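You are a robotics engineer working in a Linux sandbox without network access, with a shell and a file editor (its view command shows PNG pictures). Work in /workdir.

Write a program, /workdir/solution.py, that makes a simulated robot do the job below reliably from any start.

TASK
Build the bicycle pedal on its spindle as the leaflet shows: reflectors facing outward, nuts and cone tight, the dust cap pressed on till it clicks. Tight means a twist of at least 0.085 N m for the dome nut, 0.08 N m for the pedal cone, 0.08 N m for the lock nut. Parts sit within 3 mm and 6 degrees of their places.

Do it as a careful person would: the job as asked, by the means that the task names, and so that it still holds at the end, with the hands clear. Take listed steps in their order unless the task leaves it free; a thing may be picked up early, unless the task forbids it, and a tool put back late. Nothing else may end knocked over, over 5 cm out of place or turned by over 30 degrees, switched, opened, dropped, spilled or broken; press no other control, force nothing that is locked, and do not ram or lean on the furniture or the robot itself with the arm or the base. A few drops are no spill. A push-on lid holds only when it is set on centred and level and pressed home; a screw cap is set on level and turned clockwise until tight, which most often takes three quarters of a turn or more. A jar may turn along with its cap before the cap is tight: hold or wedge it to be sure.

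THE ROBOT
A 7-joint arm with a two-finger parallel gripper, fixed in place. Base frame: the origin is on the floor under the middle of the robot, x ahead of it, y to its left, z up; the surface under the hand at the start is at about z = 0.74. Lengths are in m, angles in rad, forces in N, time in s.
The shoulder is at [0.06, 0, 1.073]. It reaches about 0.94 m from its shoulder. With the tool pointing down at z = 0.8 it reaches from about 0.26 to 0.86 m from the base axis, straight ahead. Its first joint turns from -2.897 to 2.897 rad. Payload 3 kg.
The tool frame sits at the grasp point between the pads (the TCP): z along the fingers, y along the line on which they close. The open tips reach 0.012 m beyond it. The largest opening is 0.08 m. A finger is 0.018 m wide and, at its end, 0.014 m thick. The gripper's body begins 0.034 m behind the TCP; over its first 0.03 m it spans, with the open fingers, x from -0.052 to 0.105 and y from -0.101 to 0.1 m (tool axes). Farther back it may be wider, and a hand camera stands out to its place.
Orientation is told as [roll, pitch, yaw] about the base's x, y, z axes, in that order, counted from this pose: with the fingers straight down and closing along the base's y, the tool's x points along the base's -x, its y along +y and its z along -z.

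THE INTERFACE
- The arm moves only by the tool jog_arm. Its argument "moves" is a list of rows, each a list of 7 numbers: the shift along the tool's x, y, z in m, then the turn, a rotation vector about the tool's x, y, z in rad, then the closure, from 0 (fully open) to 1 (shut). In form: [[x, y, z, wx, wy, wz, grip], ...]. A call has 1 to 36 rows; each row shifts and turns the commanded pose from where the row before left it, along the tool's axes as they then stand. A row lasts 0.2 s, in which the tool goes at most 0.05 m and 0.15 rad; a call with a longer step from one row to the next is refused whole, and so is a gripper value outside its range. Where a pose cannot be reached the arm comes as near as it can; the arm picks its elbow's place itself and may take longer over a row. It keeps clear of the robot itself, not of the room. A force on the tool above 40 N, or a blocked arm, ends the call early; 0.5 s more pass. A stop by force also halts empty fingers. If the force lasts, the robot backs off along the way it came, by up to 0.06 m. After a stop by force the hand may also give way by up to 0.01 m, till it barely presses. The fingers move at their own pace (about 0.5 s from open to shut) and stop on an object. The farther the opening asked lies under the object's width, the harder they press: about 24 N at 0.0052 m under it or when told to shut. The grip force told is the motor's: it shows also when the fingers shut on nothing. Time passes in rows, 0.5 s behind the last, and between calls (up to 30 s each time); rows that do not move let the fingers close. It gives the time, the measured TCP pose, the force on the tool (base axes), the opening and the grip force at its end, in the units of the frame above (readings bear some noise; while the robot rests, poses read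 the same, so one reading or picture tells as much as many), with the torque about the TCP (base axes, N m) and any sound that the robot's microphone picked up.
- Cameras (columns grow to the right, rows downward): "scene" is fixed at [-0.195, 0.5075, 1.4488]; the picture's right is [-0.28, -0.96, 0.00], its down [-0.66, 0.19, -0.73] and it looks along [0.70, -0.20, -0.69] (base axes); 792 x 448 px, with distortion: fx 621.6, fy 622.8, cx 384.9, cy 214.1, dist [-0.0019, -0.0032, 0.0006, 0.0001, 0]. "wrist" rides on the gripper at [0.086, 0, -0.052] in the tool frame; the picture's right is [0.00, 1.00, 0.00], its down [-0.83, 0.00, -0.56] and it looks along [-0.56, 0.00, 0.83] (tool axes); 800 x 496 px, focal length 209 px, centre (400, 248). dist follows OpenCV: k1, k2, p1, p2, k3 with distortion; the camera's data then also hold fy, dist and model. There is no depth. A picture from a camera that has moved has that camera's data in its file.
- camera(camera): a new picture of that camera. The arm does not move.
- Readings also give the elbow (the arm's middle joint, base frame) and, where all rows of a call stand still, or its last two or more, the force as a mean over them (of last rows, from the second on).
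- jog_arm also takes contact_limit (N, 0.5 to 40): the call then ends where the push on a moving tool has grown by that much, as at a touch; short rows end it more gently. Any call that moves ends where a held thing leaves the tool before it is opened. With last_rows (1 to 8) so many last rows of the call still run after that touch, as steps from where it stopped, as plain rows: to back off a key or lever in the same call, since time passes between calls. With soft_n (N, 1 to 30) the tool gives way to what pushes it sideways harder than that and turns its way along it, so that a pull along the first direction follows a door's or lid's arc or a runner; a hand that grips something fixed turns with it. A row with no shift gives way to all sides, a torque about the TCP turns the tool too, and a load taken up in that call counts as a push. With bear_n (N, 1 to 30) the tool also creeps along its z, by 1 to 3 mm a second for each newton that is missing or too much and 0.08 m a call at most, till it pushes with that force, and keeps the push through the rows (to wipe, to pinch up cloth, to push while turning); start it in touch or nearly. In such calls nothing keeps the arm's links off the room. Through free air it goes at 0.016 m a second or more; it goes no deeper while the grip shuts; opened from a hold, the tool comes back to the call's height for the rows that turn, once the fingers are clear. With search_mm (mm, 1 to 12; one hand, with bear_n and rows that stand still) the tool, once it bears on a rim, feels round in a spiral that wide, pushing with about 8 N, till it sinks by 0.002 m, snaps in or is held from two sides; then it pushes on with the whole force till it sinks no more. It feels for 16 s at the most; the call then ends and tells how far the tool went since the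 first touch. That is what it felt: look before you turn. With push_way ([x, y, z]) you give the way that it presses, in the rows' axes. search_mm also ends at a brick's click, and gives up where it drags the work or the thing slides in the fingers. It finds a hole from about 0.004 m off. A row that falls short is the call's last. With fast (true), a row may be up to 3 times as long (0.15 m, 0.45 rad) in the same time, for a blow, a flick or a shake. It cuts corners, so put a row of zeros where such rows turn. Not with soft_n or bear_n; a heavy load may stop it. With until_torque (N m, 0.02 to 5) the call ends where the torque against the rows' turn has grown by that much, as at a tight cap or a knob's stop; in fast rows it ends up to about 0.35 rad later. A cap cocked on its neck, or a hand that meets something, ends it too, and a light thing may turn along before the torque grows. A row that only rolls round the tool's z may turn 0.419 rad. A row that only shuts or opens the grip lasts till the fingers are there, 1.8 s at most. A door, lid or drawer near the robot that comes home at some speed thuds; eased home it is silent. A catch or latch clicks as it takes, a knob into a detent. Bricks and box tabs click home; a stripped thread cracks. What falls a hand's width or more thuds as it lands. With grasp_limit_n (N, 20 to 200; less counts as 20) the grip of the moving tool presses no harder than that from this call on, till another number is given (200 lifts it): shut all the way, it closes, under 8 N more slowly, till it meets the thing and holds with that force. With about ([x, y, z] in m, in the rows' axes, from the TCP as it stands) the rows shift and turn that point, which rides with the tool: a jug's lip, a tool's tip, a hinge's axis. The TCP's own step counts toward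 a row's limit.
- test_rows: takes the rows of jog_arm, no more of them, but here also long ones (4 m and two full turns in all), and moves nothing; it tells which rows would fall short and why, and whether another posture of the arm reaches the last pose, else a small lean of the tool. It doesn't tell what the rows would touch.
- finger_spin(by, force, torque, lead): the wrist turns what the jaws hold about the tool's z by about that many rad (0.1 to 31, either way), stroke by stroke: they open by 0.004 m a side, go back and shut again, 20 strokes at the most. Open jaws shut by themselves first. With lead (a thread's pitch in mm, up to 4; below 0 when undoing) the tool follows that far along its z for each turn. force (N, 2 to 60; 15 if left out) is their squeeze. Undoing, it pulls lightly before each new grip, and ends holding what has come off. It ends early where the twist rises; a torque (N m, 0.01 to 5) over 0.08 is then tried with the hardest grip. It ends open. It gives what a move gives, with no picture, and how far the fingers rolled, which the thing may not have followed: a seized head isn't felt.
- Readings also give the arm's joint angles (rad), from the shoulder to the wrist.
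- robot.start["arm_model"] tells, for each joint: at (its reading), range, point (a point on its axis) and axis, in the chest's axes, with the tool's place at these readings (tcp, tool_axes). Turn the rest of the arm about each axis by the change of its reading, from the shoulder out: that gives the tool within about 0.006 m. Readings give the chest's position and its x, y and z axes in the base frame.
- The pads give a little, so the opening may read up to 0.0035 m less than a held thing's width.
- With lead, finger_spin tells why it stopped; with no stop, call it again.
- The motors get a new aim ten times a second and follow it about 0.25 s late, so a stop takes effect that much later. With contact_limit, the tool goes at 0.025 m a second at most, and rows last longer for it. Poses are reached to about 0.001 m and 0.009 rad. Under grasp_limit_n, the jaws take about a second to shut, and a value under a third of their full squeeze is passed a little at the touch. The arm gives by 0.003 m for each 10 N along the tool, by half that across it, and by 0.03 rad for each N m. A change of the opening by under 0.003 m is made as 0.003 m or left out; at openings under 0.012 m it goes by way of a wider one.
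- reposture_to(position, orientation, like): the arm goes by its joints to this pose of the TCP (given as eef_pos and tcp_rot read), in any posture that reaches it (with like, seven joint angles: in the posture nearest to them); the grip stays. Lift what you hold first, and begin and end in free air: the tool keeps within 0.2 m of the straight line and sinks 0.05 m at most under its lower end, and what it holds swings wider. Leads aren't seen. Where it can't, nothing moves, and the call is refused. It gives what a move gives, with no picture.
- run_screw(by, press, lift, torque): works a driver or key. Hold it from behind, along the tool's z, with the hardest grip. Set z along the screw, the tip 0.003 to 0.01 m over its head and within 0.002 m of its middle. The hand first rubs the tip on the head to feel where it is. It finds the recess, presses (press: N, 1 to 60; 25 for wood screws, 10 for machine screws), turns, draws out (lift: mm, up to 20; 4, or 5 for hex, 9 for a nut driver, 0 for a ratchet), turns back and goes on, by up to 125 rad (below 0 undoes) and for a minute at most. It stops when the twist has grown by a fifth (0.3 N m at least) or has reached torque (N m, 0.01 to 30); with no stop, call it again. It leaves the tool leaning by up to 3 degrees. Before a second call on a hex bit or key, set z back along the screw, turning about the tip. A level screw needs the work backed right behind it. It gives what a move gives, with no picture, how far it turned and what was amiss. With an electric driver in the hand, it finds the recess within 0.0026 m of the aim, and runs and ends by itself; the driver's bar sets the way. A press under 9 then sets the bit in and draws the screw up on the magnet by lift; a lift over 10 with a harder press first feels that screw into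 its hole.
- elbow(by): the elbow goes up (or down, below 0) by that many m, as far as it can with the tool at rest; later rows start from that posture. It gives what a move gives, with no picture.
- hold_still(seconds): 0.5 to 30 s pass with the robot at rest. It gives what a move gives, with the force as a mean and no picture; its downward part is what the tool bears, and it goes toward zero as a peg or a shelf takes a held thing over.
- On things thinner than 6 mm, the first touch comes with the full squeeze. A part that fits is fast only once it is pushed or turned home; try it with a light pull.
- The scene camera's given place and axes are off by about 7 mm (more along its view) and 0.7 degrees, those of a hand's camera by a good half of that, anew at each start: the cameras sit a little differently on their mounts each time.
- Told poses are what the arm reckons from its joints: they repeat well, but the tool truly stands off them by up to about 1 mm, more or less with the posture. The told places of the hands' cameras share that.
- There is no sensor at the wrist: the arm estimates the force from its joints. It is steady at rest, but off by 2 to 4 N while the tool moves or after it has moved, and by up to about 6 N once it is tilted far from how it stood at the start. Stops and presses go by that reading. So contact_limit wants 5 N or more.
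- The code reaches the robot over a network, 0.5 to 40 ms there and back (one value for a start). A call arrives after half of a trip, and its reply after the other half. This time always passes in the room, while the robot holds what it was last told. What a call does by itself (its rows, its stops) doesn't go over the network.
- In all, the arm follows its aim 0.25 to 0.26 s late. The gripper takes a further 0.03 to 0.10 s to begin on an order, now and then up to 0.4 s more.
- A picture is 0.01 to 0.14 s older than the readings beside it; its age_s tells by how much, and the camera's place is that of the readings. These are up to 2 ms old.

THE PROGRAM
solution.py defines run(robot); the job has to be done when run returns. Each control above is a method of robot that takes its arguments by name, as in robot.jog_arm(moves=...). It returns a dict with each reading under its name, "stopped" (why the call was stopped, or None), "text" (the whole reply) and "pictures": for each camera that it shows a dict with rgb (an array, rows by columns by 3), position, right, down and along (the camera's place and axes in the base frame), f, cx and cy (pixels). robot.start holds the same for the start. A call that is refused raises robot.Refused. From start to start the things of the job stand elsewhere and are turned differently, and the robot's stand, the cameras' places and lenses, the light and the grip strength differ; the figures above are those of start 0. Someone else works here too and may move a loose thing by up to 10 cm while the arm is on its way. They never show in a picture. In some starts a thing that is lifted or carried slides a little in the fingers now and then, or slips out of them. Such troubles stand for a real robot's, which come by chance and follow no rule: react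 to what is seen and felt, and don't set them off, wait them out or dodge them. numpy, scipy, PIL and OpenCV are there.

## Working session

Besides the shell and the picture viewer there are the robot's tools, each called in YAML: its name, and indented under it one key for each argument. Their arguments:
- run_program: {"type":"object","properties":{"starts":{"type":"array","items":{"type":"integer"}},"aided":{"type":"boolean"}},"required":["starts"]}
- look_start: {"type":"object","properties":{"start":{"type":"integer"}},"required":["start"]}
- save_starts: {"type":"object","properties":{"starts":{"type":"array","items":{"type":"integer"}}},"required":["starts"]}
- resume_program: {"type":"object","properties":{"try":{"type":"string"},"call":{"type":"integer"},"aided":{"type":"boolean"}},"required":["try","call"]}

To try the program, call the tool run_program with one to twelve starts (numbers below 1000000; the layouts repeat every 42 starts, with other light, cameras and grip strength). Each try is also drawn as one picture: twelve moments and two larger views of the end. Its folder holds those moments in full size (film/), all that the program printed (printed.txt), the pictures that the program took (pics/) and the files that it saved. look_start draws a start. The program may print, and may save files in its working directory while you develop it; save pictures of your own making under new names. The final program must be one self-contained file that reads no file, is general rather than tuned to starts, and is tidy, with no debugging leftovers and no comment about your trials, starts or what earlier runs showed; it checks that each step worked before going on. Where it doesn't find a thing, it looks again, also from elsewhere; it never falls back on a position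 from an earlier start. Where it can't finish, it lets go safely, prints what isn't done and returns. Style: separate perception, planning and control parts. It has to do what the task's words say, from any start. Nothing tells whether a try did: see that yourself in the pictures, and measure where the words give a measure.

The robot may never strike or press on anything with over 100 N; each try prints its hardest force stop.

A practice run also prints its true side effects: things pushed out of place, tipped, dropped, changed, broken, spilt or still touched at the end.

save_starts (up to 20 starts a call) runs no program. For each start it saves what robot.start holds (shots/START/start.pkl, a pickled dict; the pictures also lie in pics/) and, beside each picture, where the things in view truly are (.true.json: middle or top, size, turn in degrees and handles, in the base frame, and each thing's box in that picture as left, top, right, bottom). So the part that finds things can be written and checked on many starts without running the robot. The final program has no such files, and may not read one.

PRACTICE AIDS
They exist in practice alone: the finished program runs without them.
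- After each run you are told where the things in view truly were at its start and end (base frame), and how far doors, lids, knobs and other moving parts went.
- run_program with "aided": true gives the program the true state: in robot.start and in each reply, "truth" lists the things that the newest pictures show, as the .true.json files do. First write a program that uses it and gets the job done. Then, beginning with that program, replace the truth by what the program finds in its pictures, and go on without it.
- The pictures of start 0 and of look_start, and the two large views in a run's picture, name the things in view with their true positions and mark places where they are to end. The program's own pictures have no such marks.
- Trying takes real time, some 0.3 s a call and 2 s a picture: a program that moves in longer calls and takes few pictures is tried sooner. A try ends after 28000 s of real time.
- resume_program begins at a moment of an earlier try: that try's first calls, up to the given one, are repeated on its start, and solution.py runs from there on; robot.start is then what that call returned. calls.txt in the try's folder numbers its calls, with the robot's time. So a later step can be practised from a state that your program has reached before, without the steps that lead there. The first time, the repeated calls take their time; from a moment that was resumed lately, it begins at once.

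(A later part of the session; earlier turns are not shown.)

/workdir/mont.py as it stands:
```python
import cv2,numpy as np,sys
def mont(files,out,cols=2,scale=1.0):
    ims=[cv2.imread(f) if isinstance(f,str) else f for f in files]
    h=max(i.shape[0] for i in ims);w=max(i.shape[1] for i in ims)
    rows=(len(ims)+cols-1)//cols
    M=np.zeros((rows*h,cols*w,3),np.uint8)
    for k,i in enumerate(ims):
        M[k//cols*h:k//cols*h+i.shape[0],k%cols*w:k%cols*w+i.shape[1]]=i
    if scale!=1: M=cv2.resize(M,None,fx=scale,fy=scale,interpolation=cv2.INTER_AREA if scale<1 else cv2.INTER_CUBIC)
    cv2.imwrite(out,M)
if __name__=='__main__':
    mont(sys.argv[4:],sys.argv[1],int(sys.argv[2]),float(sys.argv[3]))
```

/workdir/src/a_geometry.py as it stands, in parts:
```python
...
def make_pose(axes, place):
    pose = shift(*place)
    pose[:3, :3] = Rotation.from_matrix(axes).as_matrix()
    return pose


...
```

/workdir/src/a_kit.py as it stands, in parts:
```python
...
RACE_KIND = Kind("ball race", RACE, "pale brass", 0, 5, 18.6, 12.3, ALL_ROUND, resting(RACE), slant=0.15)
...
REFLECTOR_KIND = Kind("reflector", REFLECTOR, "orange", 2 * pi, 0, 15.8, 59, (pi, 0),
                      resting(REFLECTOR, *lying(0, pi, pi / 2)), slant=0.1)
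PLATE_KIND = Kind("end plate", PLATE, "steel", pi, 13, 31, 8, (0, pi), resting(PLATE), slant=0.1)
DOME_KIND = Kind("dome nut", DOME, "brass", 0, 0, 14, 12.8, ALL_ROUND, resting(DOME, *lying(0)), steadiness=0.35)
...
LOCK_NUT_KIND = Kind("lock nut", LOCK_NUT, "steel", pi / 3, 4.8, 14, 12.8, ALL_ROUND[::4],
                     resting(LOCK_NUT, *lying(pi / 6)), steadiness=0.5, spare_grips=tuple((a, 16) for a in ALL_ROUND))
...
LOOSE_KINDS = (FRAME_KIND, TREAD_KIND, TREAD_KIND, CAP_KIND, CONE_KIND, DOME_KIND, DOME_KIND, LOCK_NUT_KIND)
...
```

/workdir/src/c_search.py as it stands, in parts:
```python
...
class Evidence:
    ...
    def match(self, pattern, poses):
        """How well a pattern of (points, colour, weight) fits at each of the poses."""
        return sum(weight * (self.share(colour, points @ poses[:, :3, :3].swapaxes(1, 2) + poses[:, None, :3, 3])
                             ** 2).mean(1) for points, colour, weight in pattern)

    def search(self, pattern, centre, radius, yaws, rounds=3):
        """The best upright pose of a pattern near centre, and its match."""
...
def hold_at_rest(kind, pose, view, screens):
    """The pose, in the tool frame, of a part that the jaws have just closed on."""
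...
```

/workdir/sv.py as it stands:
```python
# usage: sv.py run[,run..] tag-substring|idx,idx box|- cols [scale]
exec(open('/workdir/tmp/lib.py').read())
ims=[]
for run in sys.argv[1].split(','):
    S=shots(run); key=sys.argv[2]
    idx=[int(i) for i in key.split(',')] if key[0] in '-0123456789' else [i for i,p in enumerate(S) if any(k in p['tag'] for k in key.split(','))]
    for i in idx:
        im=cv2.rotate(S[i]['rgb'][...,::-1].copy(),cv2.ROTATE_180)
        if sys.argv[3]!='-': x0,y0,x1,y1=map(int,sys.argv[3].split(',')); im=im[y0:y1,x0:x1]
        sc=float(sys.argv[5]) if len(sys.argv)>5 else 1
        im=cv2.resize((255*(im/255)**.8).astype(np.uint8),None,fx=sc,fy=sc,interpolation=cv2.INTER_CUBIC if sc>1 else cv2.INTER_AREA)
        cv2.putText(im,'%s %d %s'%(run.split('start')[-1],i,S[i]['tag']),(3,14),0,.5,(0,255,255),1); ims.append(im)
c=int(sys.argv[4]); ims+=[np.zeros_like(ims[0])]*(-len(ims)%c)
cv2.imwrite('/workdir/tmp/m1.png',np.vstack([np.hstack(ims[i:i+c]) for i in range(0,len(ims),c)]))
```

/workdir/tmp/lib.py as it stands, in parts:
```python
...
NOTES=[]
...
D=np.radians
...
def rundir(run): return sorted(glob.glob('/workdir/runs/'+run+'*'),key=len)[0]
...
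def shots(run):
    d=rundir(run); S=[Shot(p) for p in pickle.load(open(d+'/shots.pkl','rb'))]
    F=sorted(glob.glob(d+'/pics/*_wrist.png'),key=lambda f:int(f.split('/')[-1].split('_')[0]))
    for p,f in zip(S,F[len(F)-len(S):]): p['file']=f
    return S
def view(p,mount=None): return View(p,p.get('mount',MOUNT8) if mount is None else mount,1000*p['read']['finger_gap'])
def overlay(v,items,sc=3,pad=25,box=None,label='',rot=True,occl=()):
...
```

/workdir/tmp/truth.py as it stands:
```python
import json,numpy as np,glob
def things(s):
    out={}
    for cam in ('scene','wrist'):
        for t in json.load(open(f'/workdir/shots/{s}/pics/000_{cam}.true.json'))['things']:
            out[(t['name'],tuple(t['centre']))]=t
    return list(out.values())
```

View /workdir/tmp/m1.png

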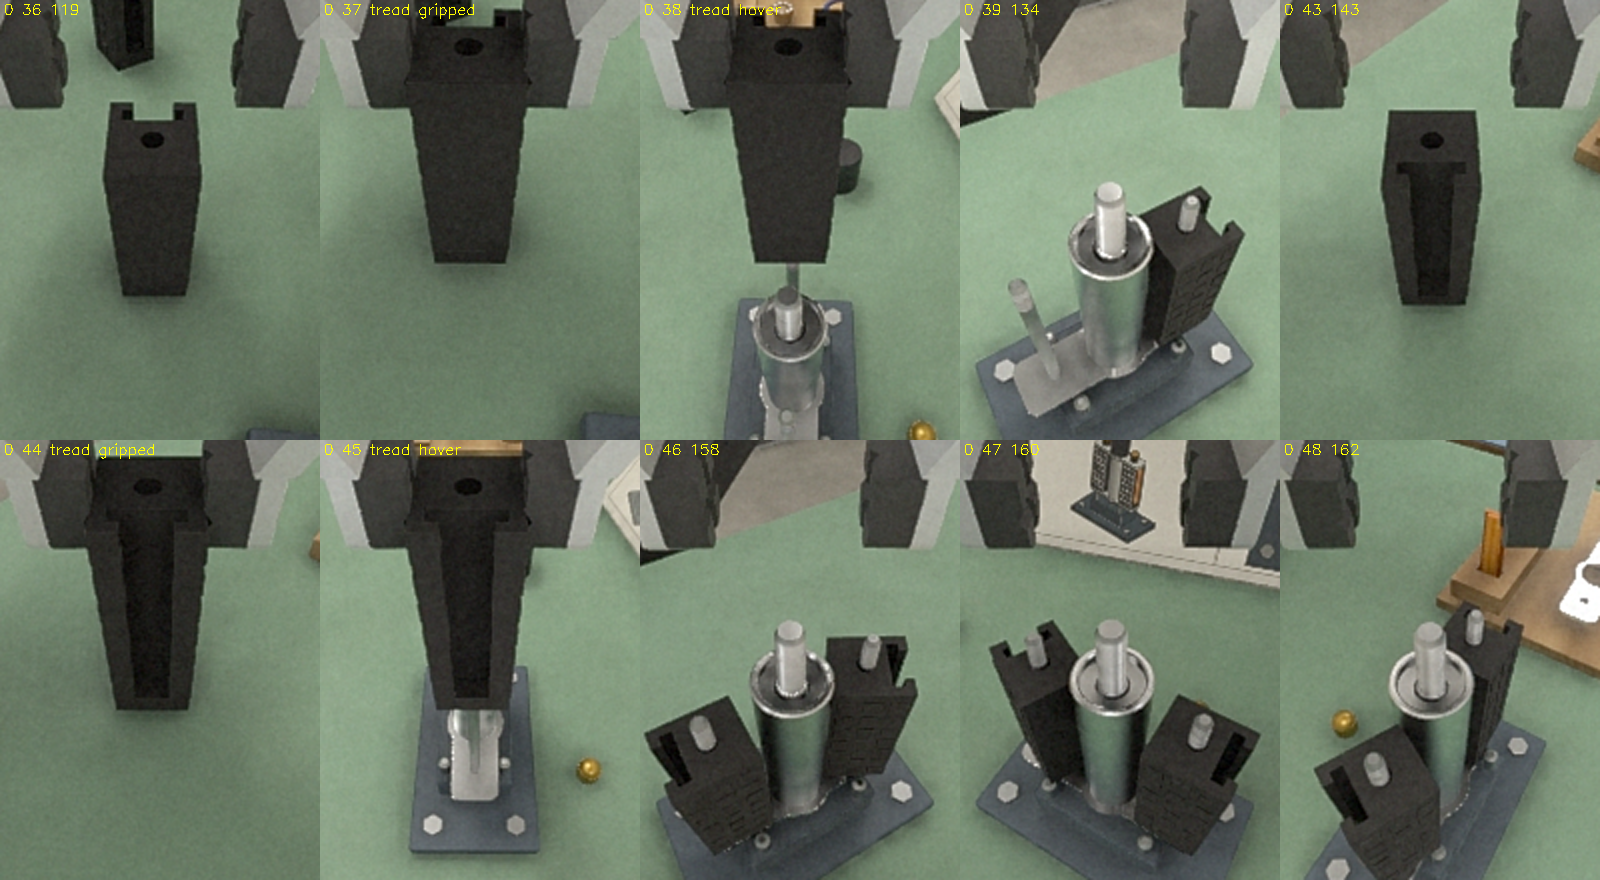

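```bash
cd /workdir && awk '/STEP lock nut/{f=1} f' runs/026_start0/log.txt | grep -v "confirm\|camera\|'moves': 3}" | cut -c1-170 | sed -n '7,24p'; echo; grep "^#" runs/026_start27/log.txt | grep -v "  spin\|found\| frame (\|line\|lowered" | cut -c3-130 | head -50
```

```text
#  took lock nut gap 13.7 lean 0 twist 63 hold (-0.98 0.05 -12.65 yaw -119.2 tilt -0.0 0.0)
428 r1365 jog_arm {'moves': 12} t903 [394.4 395.1 905.8] [0.003, 0.0, 2.356] F[-1.2, -0.9, -0.9] M[0.3, 0.04, 0.04] g13.7/24 q0.12 {'stops so far': '1, the hardest at 40 
#   in flight: change [ 0.   -0.05  4.6 ] [-0.   0.   0.7] 0.46 <- 0.38
#   line [0.11 0.11]
433 r1372 jog_arm {'moves': 5, 'contact_limit': 7} t908 [393.9 395.3 896.2] [0.004, 0.0, 2.363] F[0.0, -2.1, -0.4] M[0.31, 0.02, 0.08] g13.7/24 q0.12 {'stops so far': '1,
#   lowered to [-0.11  0.09  6.3 ] [ 0.  -2.1 -0.4] False
434 r1387 finger_spin {'by': 31, 'lead': 1.0, 'torque': 0.15} t927 [394.4 394.8 893.3] [0.004, -0.002, 2.194] F[-1.2, -1.5, -0.1] M[0.34, -0.01, -0.02] g7.7/20 q0.22 {'he
#   spin  1, the hardest at 40 N fingers rolled: 3.316 strokes: 2 stopped: the grip shut on nothing
435 r1394 finger_spin {'by': 31, 'lead': 1.0, 'torque': 0.15} t940 [394.9 394.8 893.3] [0.0, -0.003, 1.497] F[-0.3, -0.9, -1.1] M[0.11, 0.17, -0.08] g14.8/0 q0.15 {'stops
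#   spin gers rolled: 0.524 strokes: 2 stopped: the twist at the wrist rose to the torque asked for
436 r1401 finger_spin {'by': 1.0, 'lead': 1.0, 'torque': 0.15} t954 [395.1 394.8 893. ] [0.0, -0.004, 0.998] F[-1.4, -0.6, -0.9] M[0.12, -0.03, -0.02] g14.6/0 q0.12 {'sto
#   spin gers rolled: 0.768 strokes: 2 stopped: the twist at the wrist rose to the torque asked for
#   tight True
438 r1402 jog_arm {'moves': 6} t957 [398.8 408.7 911.4] [0.002, -0.002, 1.312] F[-1.3, -1.2, 0.0] M[0.12, -0.1, -0.06] g14.6/0 q0.16 {'stops so far': '1, the hardest at 4
440 r1404 jog_arm {'moves': 18} t961 [380.3 391.1 911.8] [-0.003, -0.002, -2.883] F[-0.3, -1.0, 0.2] M[0.1, 0.14, -0.14] g14.6/0 q0.39 {'stops so far': '1, the hardest at
#  frame (0.06 0.00 38.33 yaw 1.3 tilt 0.1 -0.1) 0.70
#  seen lock nut (0.43 -0.24 3.63 yaw 38.7 tilt 0.2 -0.1) 0.31
# NOT IN PLACE lock nut

stand (394.25 605.88 740.00 yaw 135.0 tilt 0.0 0.0) cal 0.63 [-1.6  0.7 -3.4]
tray (506.14 502.37 739.86 yaw -44.6 tilt 0.0 -0.0) leaflet (498.62 806.50 740.00 yaw -41.2 tilt 0.0 -0.0)
  at rest: off [ 5.99 -0.37] change [-0.28 -0.18  0.02] [0.1 0.  0.1] 0.67
 took frame gap 24.1 lean 5 twist 37 hold (-5.70 -0.37 -72.74 yaw 45.3 tilt 4.9 0.3)
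  in flight: change [-0.2  -0.01  0.08] [-0.  -0.1  0.2] 0.71 <- 0.69
 confirm tread (278.10 643.82 739.28 yaw 71.4 tilt 0.0 -0.0) moved 0.2 0.84
 confirm tread (278.27 644.03 739.14 yaw 71.5 tilt 0.0 -0.0) moved 0.3 0.81
  at rest: off [ 0.03 -0.33] change [-0.76 -0.26  0.06] [-0.2  0.   0.9] 0.57
 took tread gap 23.1 lean 0 twist 0 hold (0.74 -0.19 -60.53 yaw 0.7 tilt 0.2 -0.1)
  in flight: change [-0.17 -0.1   0.16] [ 0.1 -0.   0.4] 0.56 <- 0.54
 confirm tread (425.46 780.25 739.01 yaw 19.4 tilt -0.0 -0.0) moved 0.8 0.74
 confirm tread (425.43 780.22 739.11 yaw 19.4 tilt -0.0 -0.0) moved 0.1 0.72
  at rest: off [3.685e+01 3.000e-02] change [-0.82 -0.02  0.51] [-0.   0.   0.3] 0.62
 took tread gap 23.1 lean 40 twist -46 hold (-36.04 0.02 -47.35 yaw 0.5 tilt 36.9 -0.1)
  in flight: change [ 0.52 -0.1  -0.61] [ 0.1  0.8 -0.1] 0.76 <- 0.62
SETBACK the arm does not reach its goal
 confirm tread (424.70 780.78 739.11 yaw 18.4 tilt -0.0 -0.0) moved 0.9 0.23
SETBACK the tread is not where it was
 tray (506.25 501.92 739.89 yaw -44.8 tilt 0.0 0.0) ball race False 0.00
 tray (506.25 501.92 739.89 yaw -44.8 tilt 0.0 0.0) ball race False 0.70
 tray (506.25 501.92 739.89 yaw -44.8 tilt 0.0 0.0) reflector False 0.82
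 tray (506.25 501.92 739.89 yaw -44.8 tilt 0.0 0.0) reflector False 0.57
 tray (506.25 501.92 739.89 yaw -44.8 tilt 0.0 0.0) end plate False 0.00
 tray (506.25 502.27 739.97 yaw -44.6 tilt 0.0 -0.0) ball race False 0.57
 tray (506.25 502.27 739.97 yaw -44.6 tilt 0.0 -0.0) ball race False 0.65
 tray (506.25 502.27 739.97 yaw -44.6 tilt 0.0 -0.0) reflector False 0.46
 tray (506.25 502.27 739.97 yaw -44.6 tilt 0.0 -0.0) reflector False 0.58
 tray (506.25 502.27 739.97 yaw -44.6 tilt 0.0 -0.0) end plate False 0.82
 confirm tread (418.37 371.84 751.75 yaw 124.4 tilt -38.6 -42.4) moved 67.8 0.78
 confirm tread (418.69 372.33 751.86 yaw 78.1 tilt -38.6 -42.3) moved 0.6 0.73
  at rest: off [-5.565e+01  3.000e-02] change [-0.72  0.57  0.29] [-0.2  0.1  0.4] 0.51
 took tread gap 23.1 lean 10 twist 2 hold (56.37 0.51 -13.51 yaw -0.6 tilt -56.3 -0.3)
SETBACK the arm does not reach its goal
 confirm tread (369.77 319.60 751.86 yaw 75.8 tilt 40.0 41.0) moved 71.9 0.21
SETBACK the tread is not where it was
 tray (505.77 502.38 739.65 yaw -44.6 tilt 0.0 0.0) ball race False 0.68
 tray (505.77 502.38 739.65 yaw -44.6 tilt 0.0 0.0) ball race False 0.70
 tray (505.77 502.38 739.65 yaw -44.6 tilt 0.0 0.0) reflector False 0.52
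 tray (505.77 502.38 739.65 yaw -44.6 tilt 0.0 0.0) reflector False 0.56
 tray (505.77 502.38 739.65 yaw -44.6 tilt 0.0 0.0) end plate False 0.87
 tray (505.98 502.38 739.58 yaw -44.7 tilt 0.0 0.0) ball race False 0.61
 tray (505.98 502.38 739.58 yaw -44.7 tilt 0.0 0.0) ball race False 0.65
 tray (505.98 502.38 739.58 yaw -44.7 tilt 0.0 0.0) reflector False 0.49
 tray (505.98 502.38 739.58 yaw -44.7 tilt 0.0 0.0) reflector False 0.60
 tray (505.98 502.38 739.58 yaw -44.7 tilt 0.0 0.0) end plate False 0.84
 tray (505.98 502.46 739.52 yaw -44.7 tilt -0.0 0.0) ball race False 0.64
 tray (505.98 502.46 739.52 yaw -44.7 tilt -0.0 0.0) ball race False 0.68
 tray (505.98 502.46 739.52 yaw -44.7 tilt -0.0 0.0) reflector False 0.49
 tray (505.98 502.46 739.52 yaw -44.7 tilt -0.0 0.0) reflector False 0.65
 tray (505.98 502.46 739.52 yaw -44.7 tilt -0.0 0.0) end plate False 0.84
```

```bash
cd /workdir && grep -B9 -m2 "SETBACK the arm" runs/026_start27/log.txt | cut -c1-330; grep -m3 "stopped in" runs/026_start0/log.txt | cut -c1-300; grep -B3 -m1 "stops so far" runs/026_start0/log.txt | cut -c1-400;  python3 sv.py 026_start0 "lock nut" 340,120,460,260 4 3
```

```text
#   at rest: off [3.685e+01 3.000e-02] change [-0.82 -0.02  0.51] [-0.   0.   0.3] 0.62
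#  took tread gap 23.1 lean 40 twist -46 hold (-36.04 0.02 -47.35 yaw 0.5 tilt 36.9 -0.1)
60 r73 jog_arm {'moves': 3} t90 [423.8 780.1 823.1] [0.0, -0.698, 0.337] F[1.7, 0.9, -0.5] M[0.16, -0.05, -0.47] g23.1/30 q-0.33
61 r78 jog_arm {'moves': 18} t95 [426.  380.7 859.6] [0.002, -0.698, 0.808] F[-0.5, -1.9, -0.9] M[0.4, -0.23, -0.25] g23.1/30 q0.00
62 camera wrist shot 21
#   in flight: change [ 0.52 -0.1  -0.61] [ 0.1  0.8 -0.1] 0.76 <- 0.62
63 r80 jog_arm {'moves': 3} t96 [426.  380.7 857.4] [0.002, -0.698, 0.808] F[0.1, -2.4, -1.1] M[0.38, -0.24, -0.29] g23.1/30 q0.00 {'out of reach, approached as far as the arm can': 'row 1 (row 1: joint 6 at its end (1 is at the shoulder); short by 0.022 m and 0.017 rad)'}
64 r80 jog_arm {'moves': 3} t97 [426.1 381.3 853.8] [0.002, -0.686, 0.808] F[-0.1, -2.7, -0.7] M[0.37, -0.25, -0.31] g23.1/30 q0.00 {'out of reach, approached as far as the arm can': 'row 1 (row 1: joint 6 at its end (1 is at the shoulder); short by 0.02 m and 0.017 rad)'}
65 r81 jog_arm {'moves': 3} t98 [426.9 381.4 851.8] [0.002, -0.686, 0.806] F[0.0, -2.2, -0.3] M[0.35, -0.26, -0.31] g23.1/30 q0.00 {'out of reach, approached as far as the arm can': 'row 1 (row 1: joint 6 at its end (1 is at the shoulder); short by 0.019 m and 0.017 rad)'}
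# SETBACK the arm does not reach its goal
--
96 r127 jog_arm {'moves': 1} t166 [380.3 330.7 754.6] [-0.002, -0.182, 0.833] F[-1.0, -0.1, -0.4] M[0.14, -0.3, -0.06] g23.1/30 q-0.16
97 camera wrist shot 34
#   at rest: off [-5.565e+01  3.000e-02] change [-0.72  0.57  0.29] [-0.2  0.1  0.4] 0.51
#  took tread gap 23.1 lean 10 twist 2 hold (56.37 0.51 -13.51 yaw -0.6 tilt -56.3 -0.3)
98 r128 jog_arm {'moves': 3} t168 [380.5 330.9 779.6] [-0.002, -0.18, 0.834] F[-0.2, -1.0, 0.4] M[0.29, -0.17, -0.07] g23.1/30 q-0.28
99 r137 jog_arm {'moves': 36} t175 [420.1 380.5 896.3] [0.012, 1.316, -2.473] F[1.1, -0.6, 0.5] M[0.25, -0.39, -0.4] g23.1/30 q-1.16 {'out of reach, approached as far as the arm can': 'row 36 (row 36: joint 5 at its end (1 is at the shoulder); short by 0.001 m and 0.07 rad)'}
100 r138 jog_arm {'moves': 3} t176 [419.5 380.2 896.1] [0.03, 1.321, -2.447] F[1.4, -1.2, 0.0] M[0.36, -0.35, -0.26] g23.1/30 q-1.16 {'out of reach, approached as far as the arm can': 'row 1 (row 1: joint 5 at its end (1 is at the shoulder); short by 0.002 m and 0.105 rad)'}
101 r138 jog_arm {'moves': 3} t177 [419.6 381.  893.1] [0.023, 1.326, -2.449] F[1.8, -0.8, 0.2] M[0.24, -0.18, -0.2] g23.1/30 q-1.17 {'out of reach, approached as far as the arm can': 'row 1 (row 1: joint 5 at its end (1 is at the shoulder); short by 0.017 m and 0.07 rad)'}
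102 r139 jog_arm {'moves': 3} t178 [419.8 381.3 891. ] [0.016, 1.339, -2.447] F[1.3, -0.2, -0.6] M[0.12, -0.16, -0.28] g23.1/30 q-1.20 {'out of reach, approached as far as the arm can': 'row 1 (row 1: joint 5 at its end (1 is at the shoulder); short by 0.016 m and 0.07 rad)'}
# SETBACK the arm does not reach its goal
175 r245 jog_arm {'moves': 23, 'contact_limit': 7} t292 [368.  422.3 907.9] [-0.017, -0.007, 2.369] F[-1.2, -0.8, 1.3] M[0.16, -0.18, -0.13] g15.4/24 q-0.51 {'stopped in row 5': "touch"}
176 r249 jog_arm {'moves': 20, 'contact_limit': 7} t294 [368.  421.9 907.6] [-0.017, -0.007, 2.369] F[0.4, -0.3, 0.5] M[0.18, 0.05, -0.13] g15.4/24 q-0.50 {'stopped in row 5': "touch"}
179 r254 jog_arm {'moves': 21, 'contact_limit': 7} t298 [367.9 423.2 906.7] [-0.017, -0.007, 2.369] F[-1.5, 0.0, 1.4] M[0.28, -0.21, -0.02] g15.4/24 q-0.49 {'stopped in row 6': "touch"}
330 r1001 jog_arm {'moves': 2} t640 [414.1 374.9 866.1] [0.0, 0.0, 2.92] F[0.0, -1.7, 6.4] M[0.04, -0.29, 0.05] g20.6/0 q0.13
331 r1044 jog_arm {'moves': 30} t649 [414.1 374.1 866.2] [0.002, -0.002, 2.922] F[0.1, -0.6, 0.8] M[0.2, 0.09, -0.01] g20.5/0 q0.17
332 r1050 jog_arm {'moves': 2} t650 [414.1 374.2 866.2] [0.002, -0.002, 2.918] F[0.1, -0.6, -0.3] M[0.18, 0.08, -0.02] g20.5/0 q0.17
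333 r1071 jog_arm {'moves': 30} t654 [414.3 374.2 866.2] [0.003, 0.0, 1.77] F[-0.1, -1.1, 0.6] M[0.29, 0.08, -0.06] g20.6/0 q-0.03 {'stops so far': '1, the hardest at 40 N', 'stopped in row 17': 'the force on the tool passed its limit at 40 N (the readings are from after the stop); the commanded pose is now the measured one'}
```

View /workdir/tmp/m1.png

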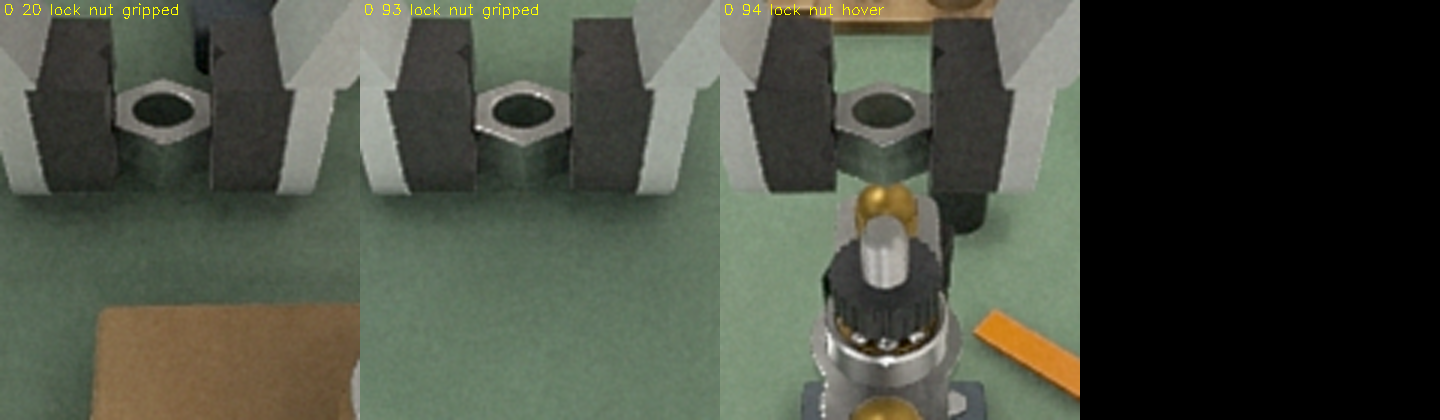

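```bash
cd /workdir && cat >> tmp/lib.py <<'E'
import re
KINDS={k.name:k for k in (*LOOSE_KINDS,RACE_KIND,PLATE_KIND,REFLECTOR_KIND)}
def unps(t):
    x,y,z,yaw,a,b=map(float,re.findall(r'-?\d+\.\d+',t)[:6]); a,b=D(a),D(b); n=np.array([a,b,np.sqrt(max(0,1-a*a-b*b))])
    X=np.array([np.cos(D(yaw)),np.sin(D(yaw)),0]); X[2]=-(X@n)/max(n[2],1e-3); X/=norm(X)
    return make_pose(np.c_[X,np.cross(n,X),n],(x,y,z))
def picks(run):
    """(kind, pose on table, index of gripped shot, index of flight shot, confirm shots)"""
    out=[]; cur=None; conf=[]
    for l in open(rundir(run)+'/log.txt'):
        m=re.search(r'camera wrist shot (\d+)',l)
        if m: shot=int(m[1])
        m=re.match(r'#  confirm (.*?) (\(.*\))',l)
        if m: kind,pose=KINDS[m[1]],unps(m[2]); conf=conf[-1:]+[shot]
        if 'at rest' in l: cur=[kind,pose,shot,None,conf]; out.append(cur)
        if 'in flight' in l and cur and cur[3] is None: cur[3]=shot
    return out
def sheet(ims,c):
    h,w=max(i.shape[0] for i in ims),max(i.shape[1] for i in ims)
    ims=[cv2.copyMakeBorder(i,0,h-i.shape[0],0,w-i.shape[1],0) for i in ims]; ims+=[np.zeros_like(ims[0])]*(-len(ims)%c)
    cv2.imwrite('/workdir/tmp/m1.png',np.vstack([np.hstack(ims[i:i+c]) for i in range(0,len(ims),c)]))
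E
cat > tmp/h1.py <<'E'
exec(open('tmp/lib.py').read())
ims=[]
for run in ('026_start0','026_start8'):
    S=shots(run)
    for kind,pose,g,f,conf in picks(run):
        if kind not in (LOCK_NUT_KIND,DOME_KIND): continue
        v=view(S[g]); h=hold_at_rest(kind,pose,v,[])
        ims.append(overlay(v,[(kind.shape,v.tool@h)],7,box=(378,300,422,346),label=kind.name[:4]+NOTES[-1][-5:]))
        v=view(S[conf[-1]]); ims.append(overlay(v,[(kind.shape,pose)],7,box=(378,258,422,304),label='conf'))
sheet(ims,5)
E
python3 tmp/h1.py
```

```text
(no output)
```

View /workdir/tmp/m1.png

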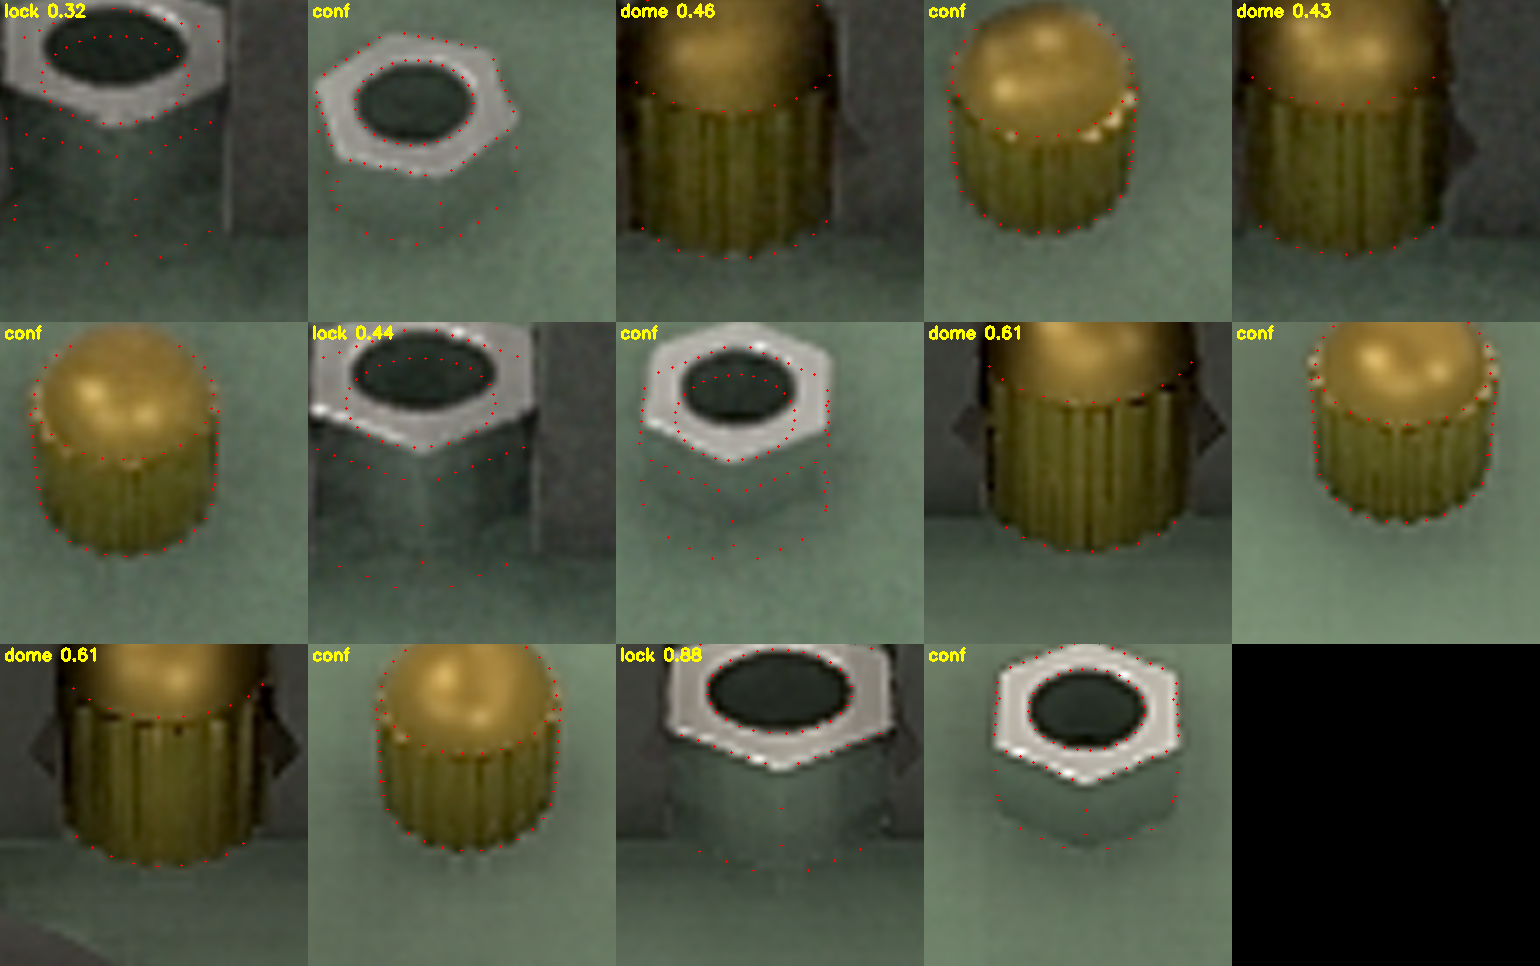

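```bash
cd /workdir; ls; wc -l src/*.py dev.py
```

```text
body.py
dev.py
exp8.py
explib.py
geo.py
mk.sh
mont.py
pics
runs
shots
solution.py
src
start0
sv.py
tmp
vw.py
  319 src/a_geometry.py
   74 src/a_kit.py
  169 src/b_fitting.py
  302 src/c_search.py
  257 src/d_planning.py
  138 src/e_arm.py
  255 src/f_workshop.py
  231 src/g_job.py
   28 dev.py
 1773 total
```

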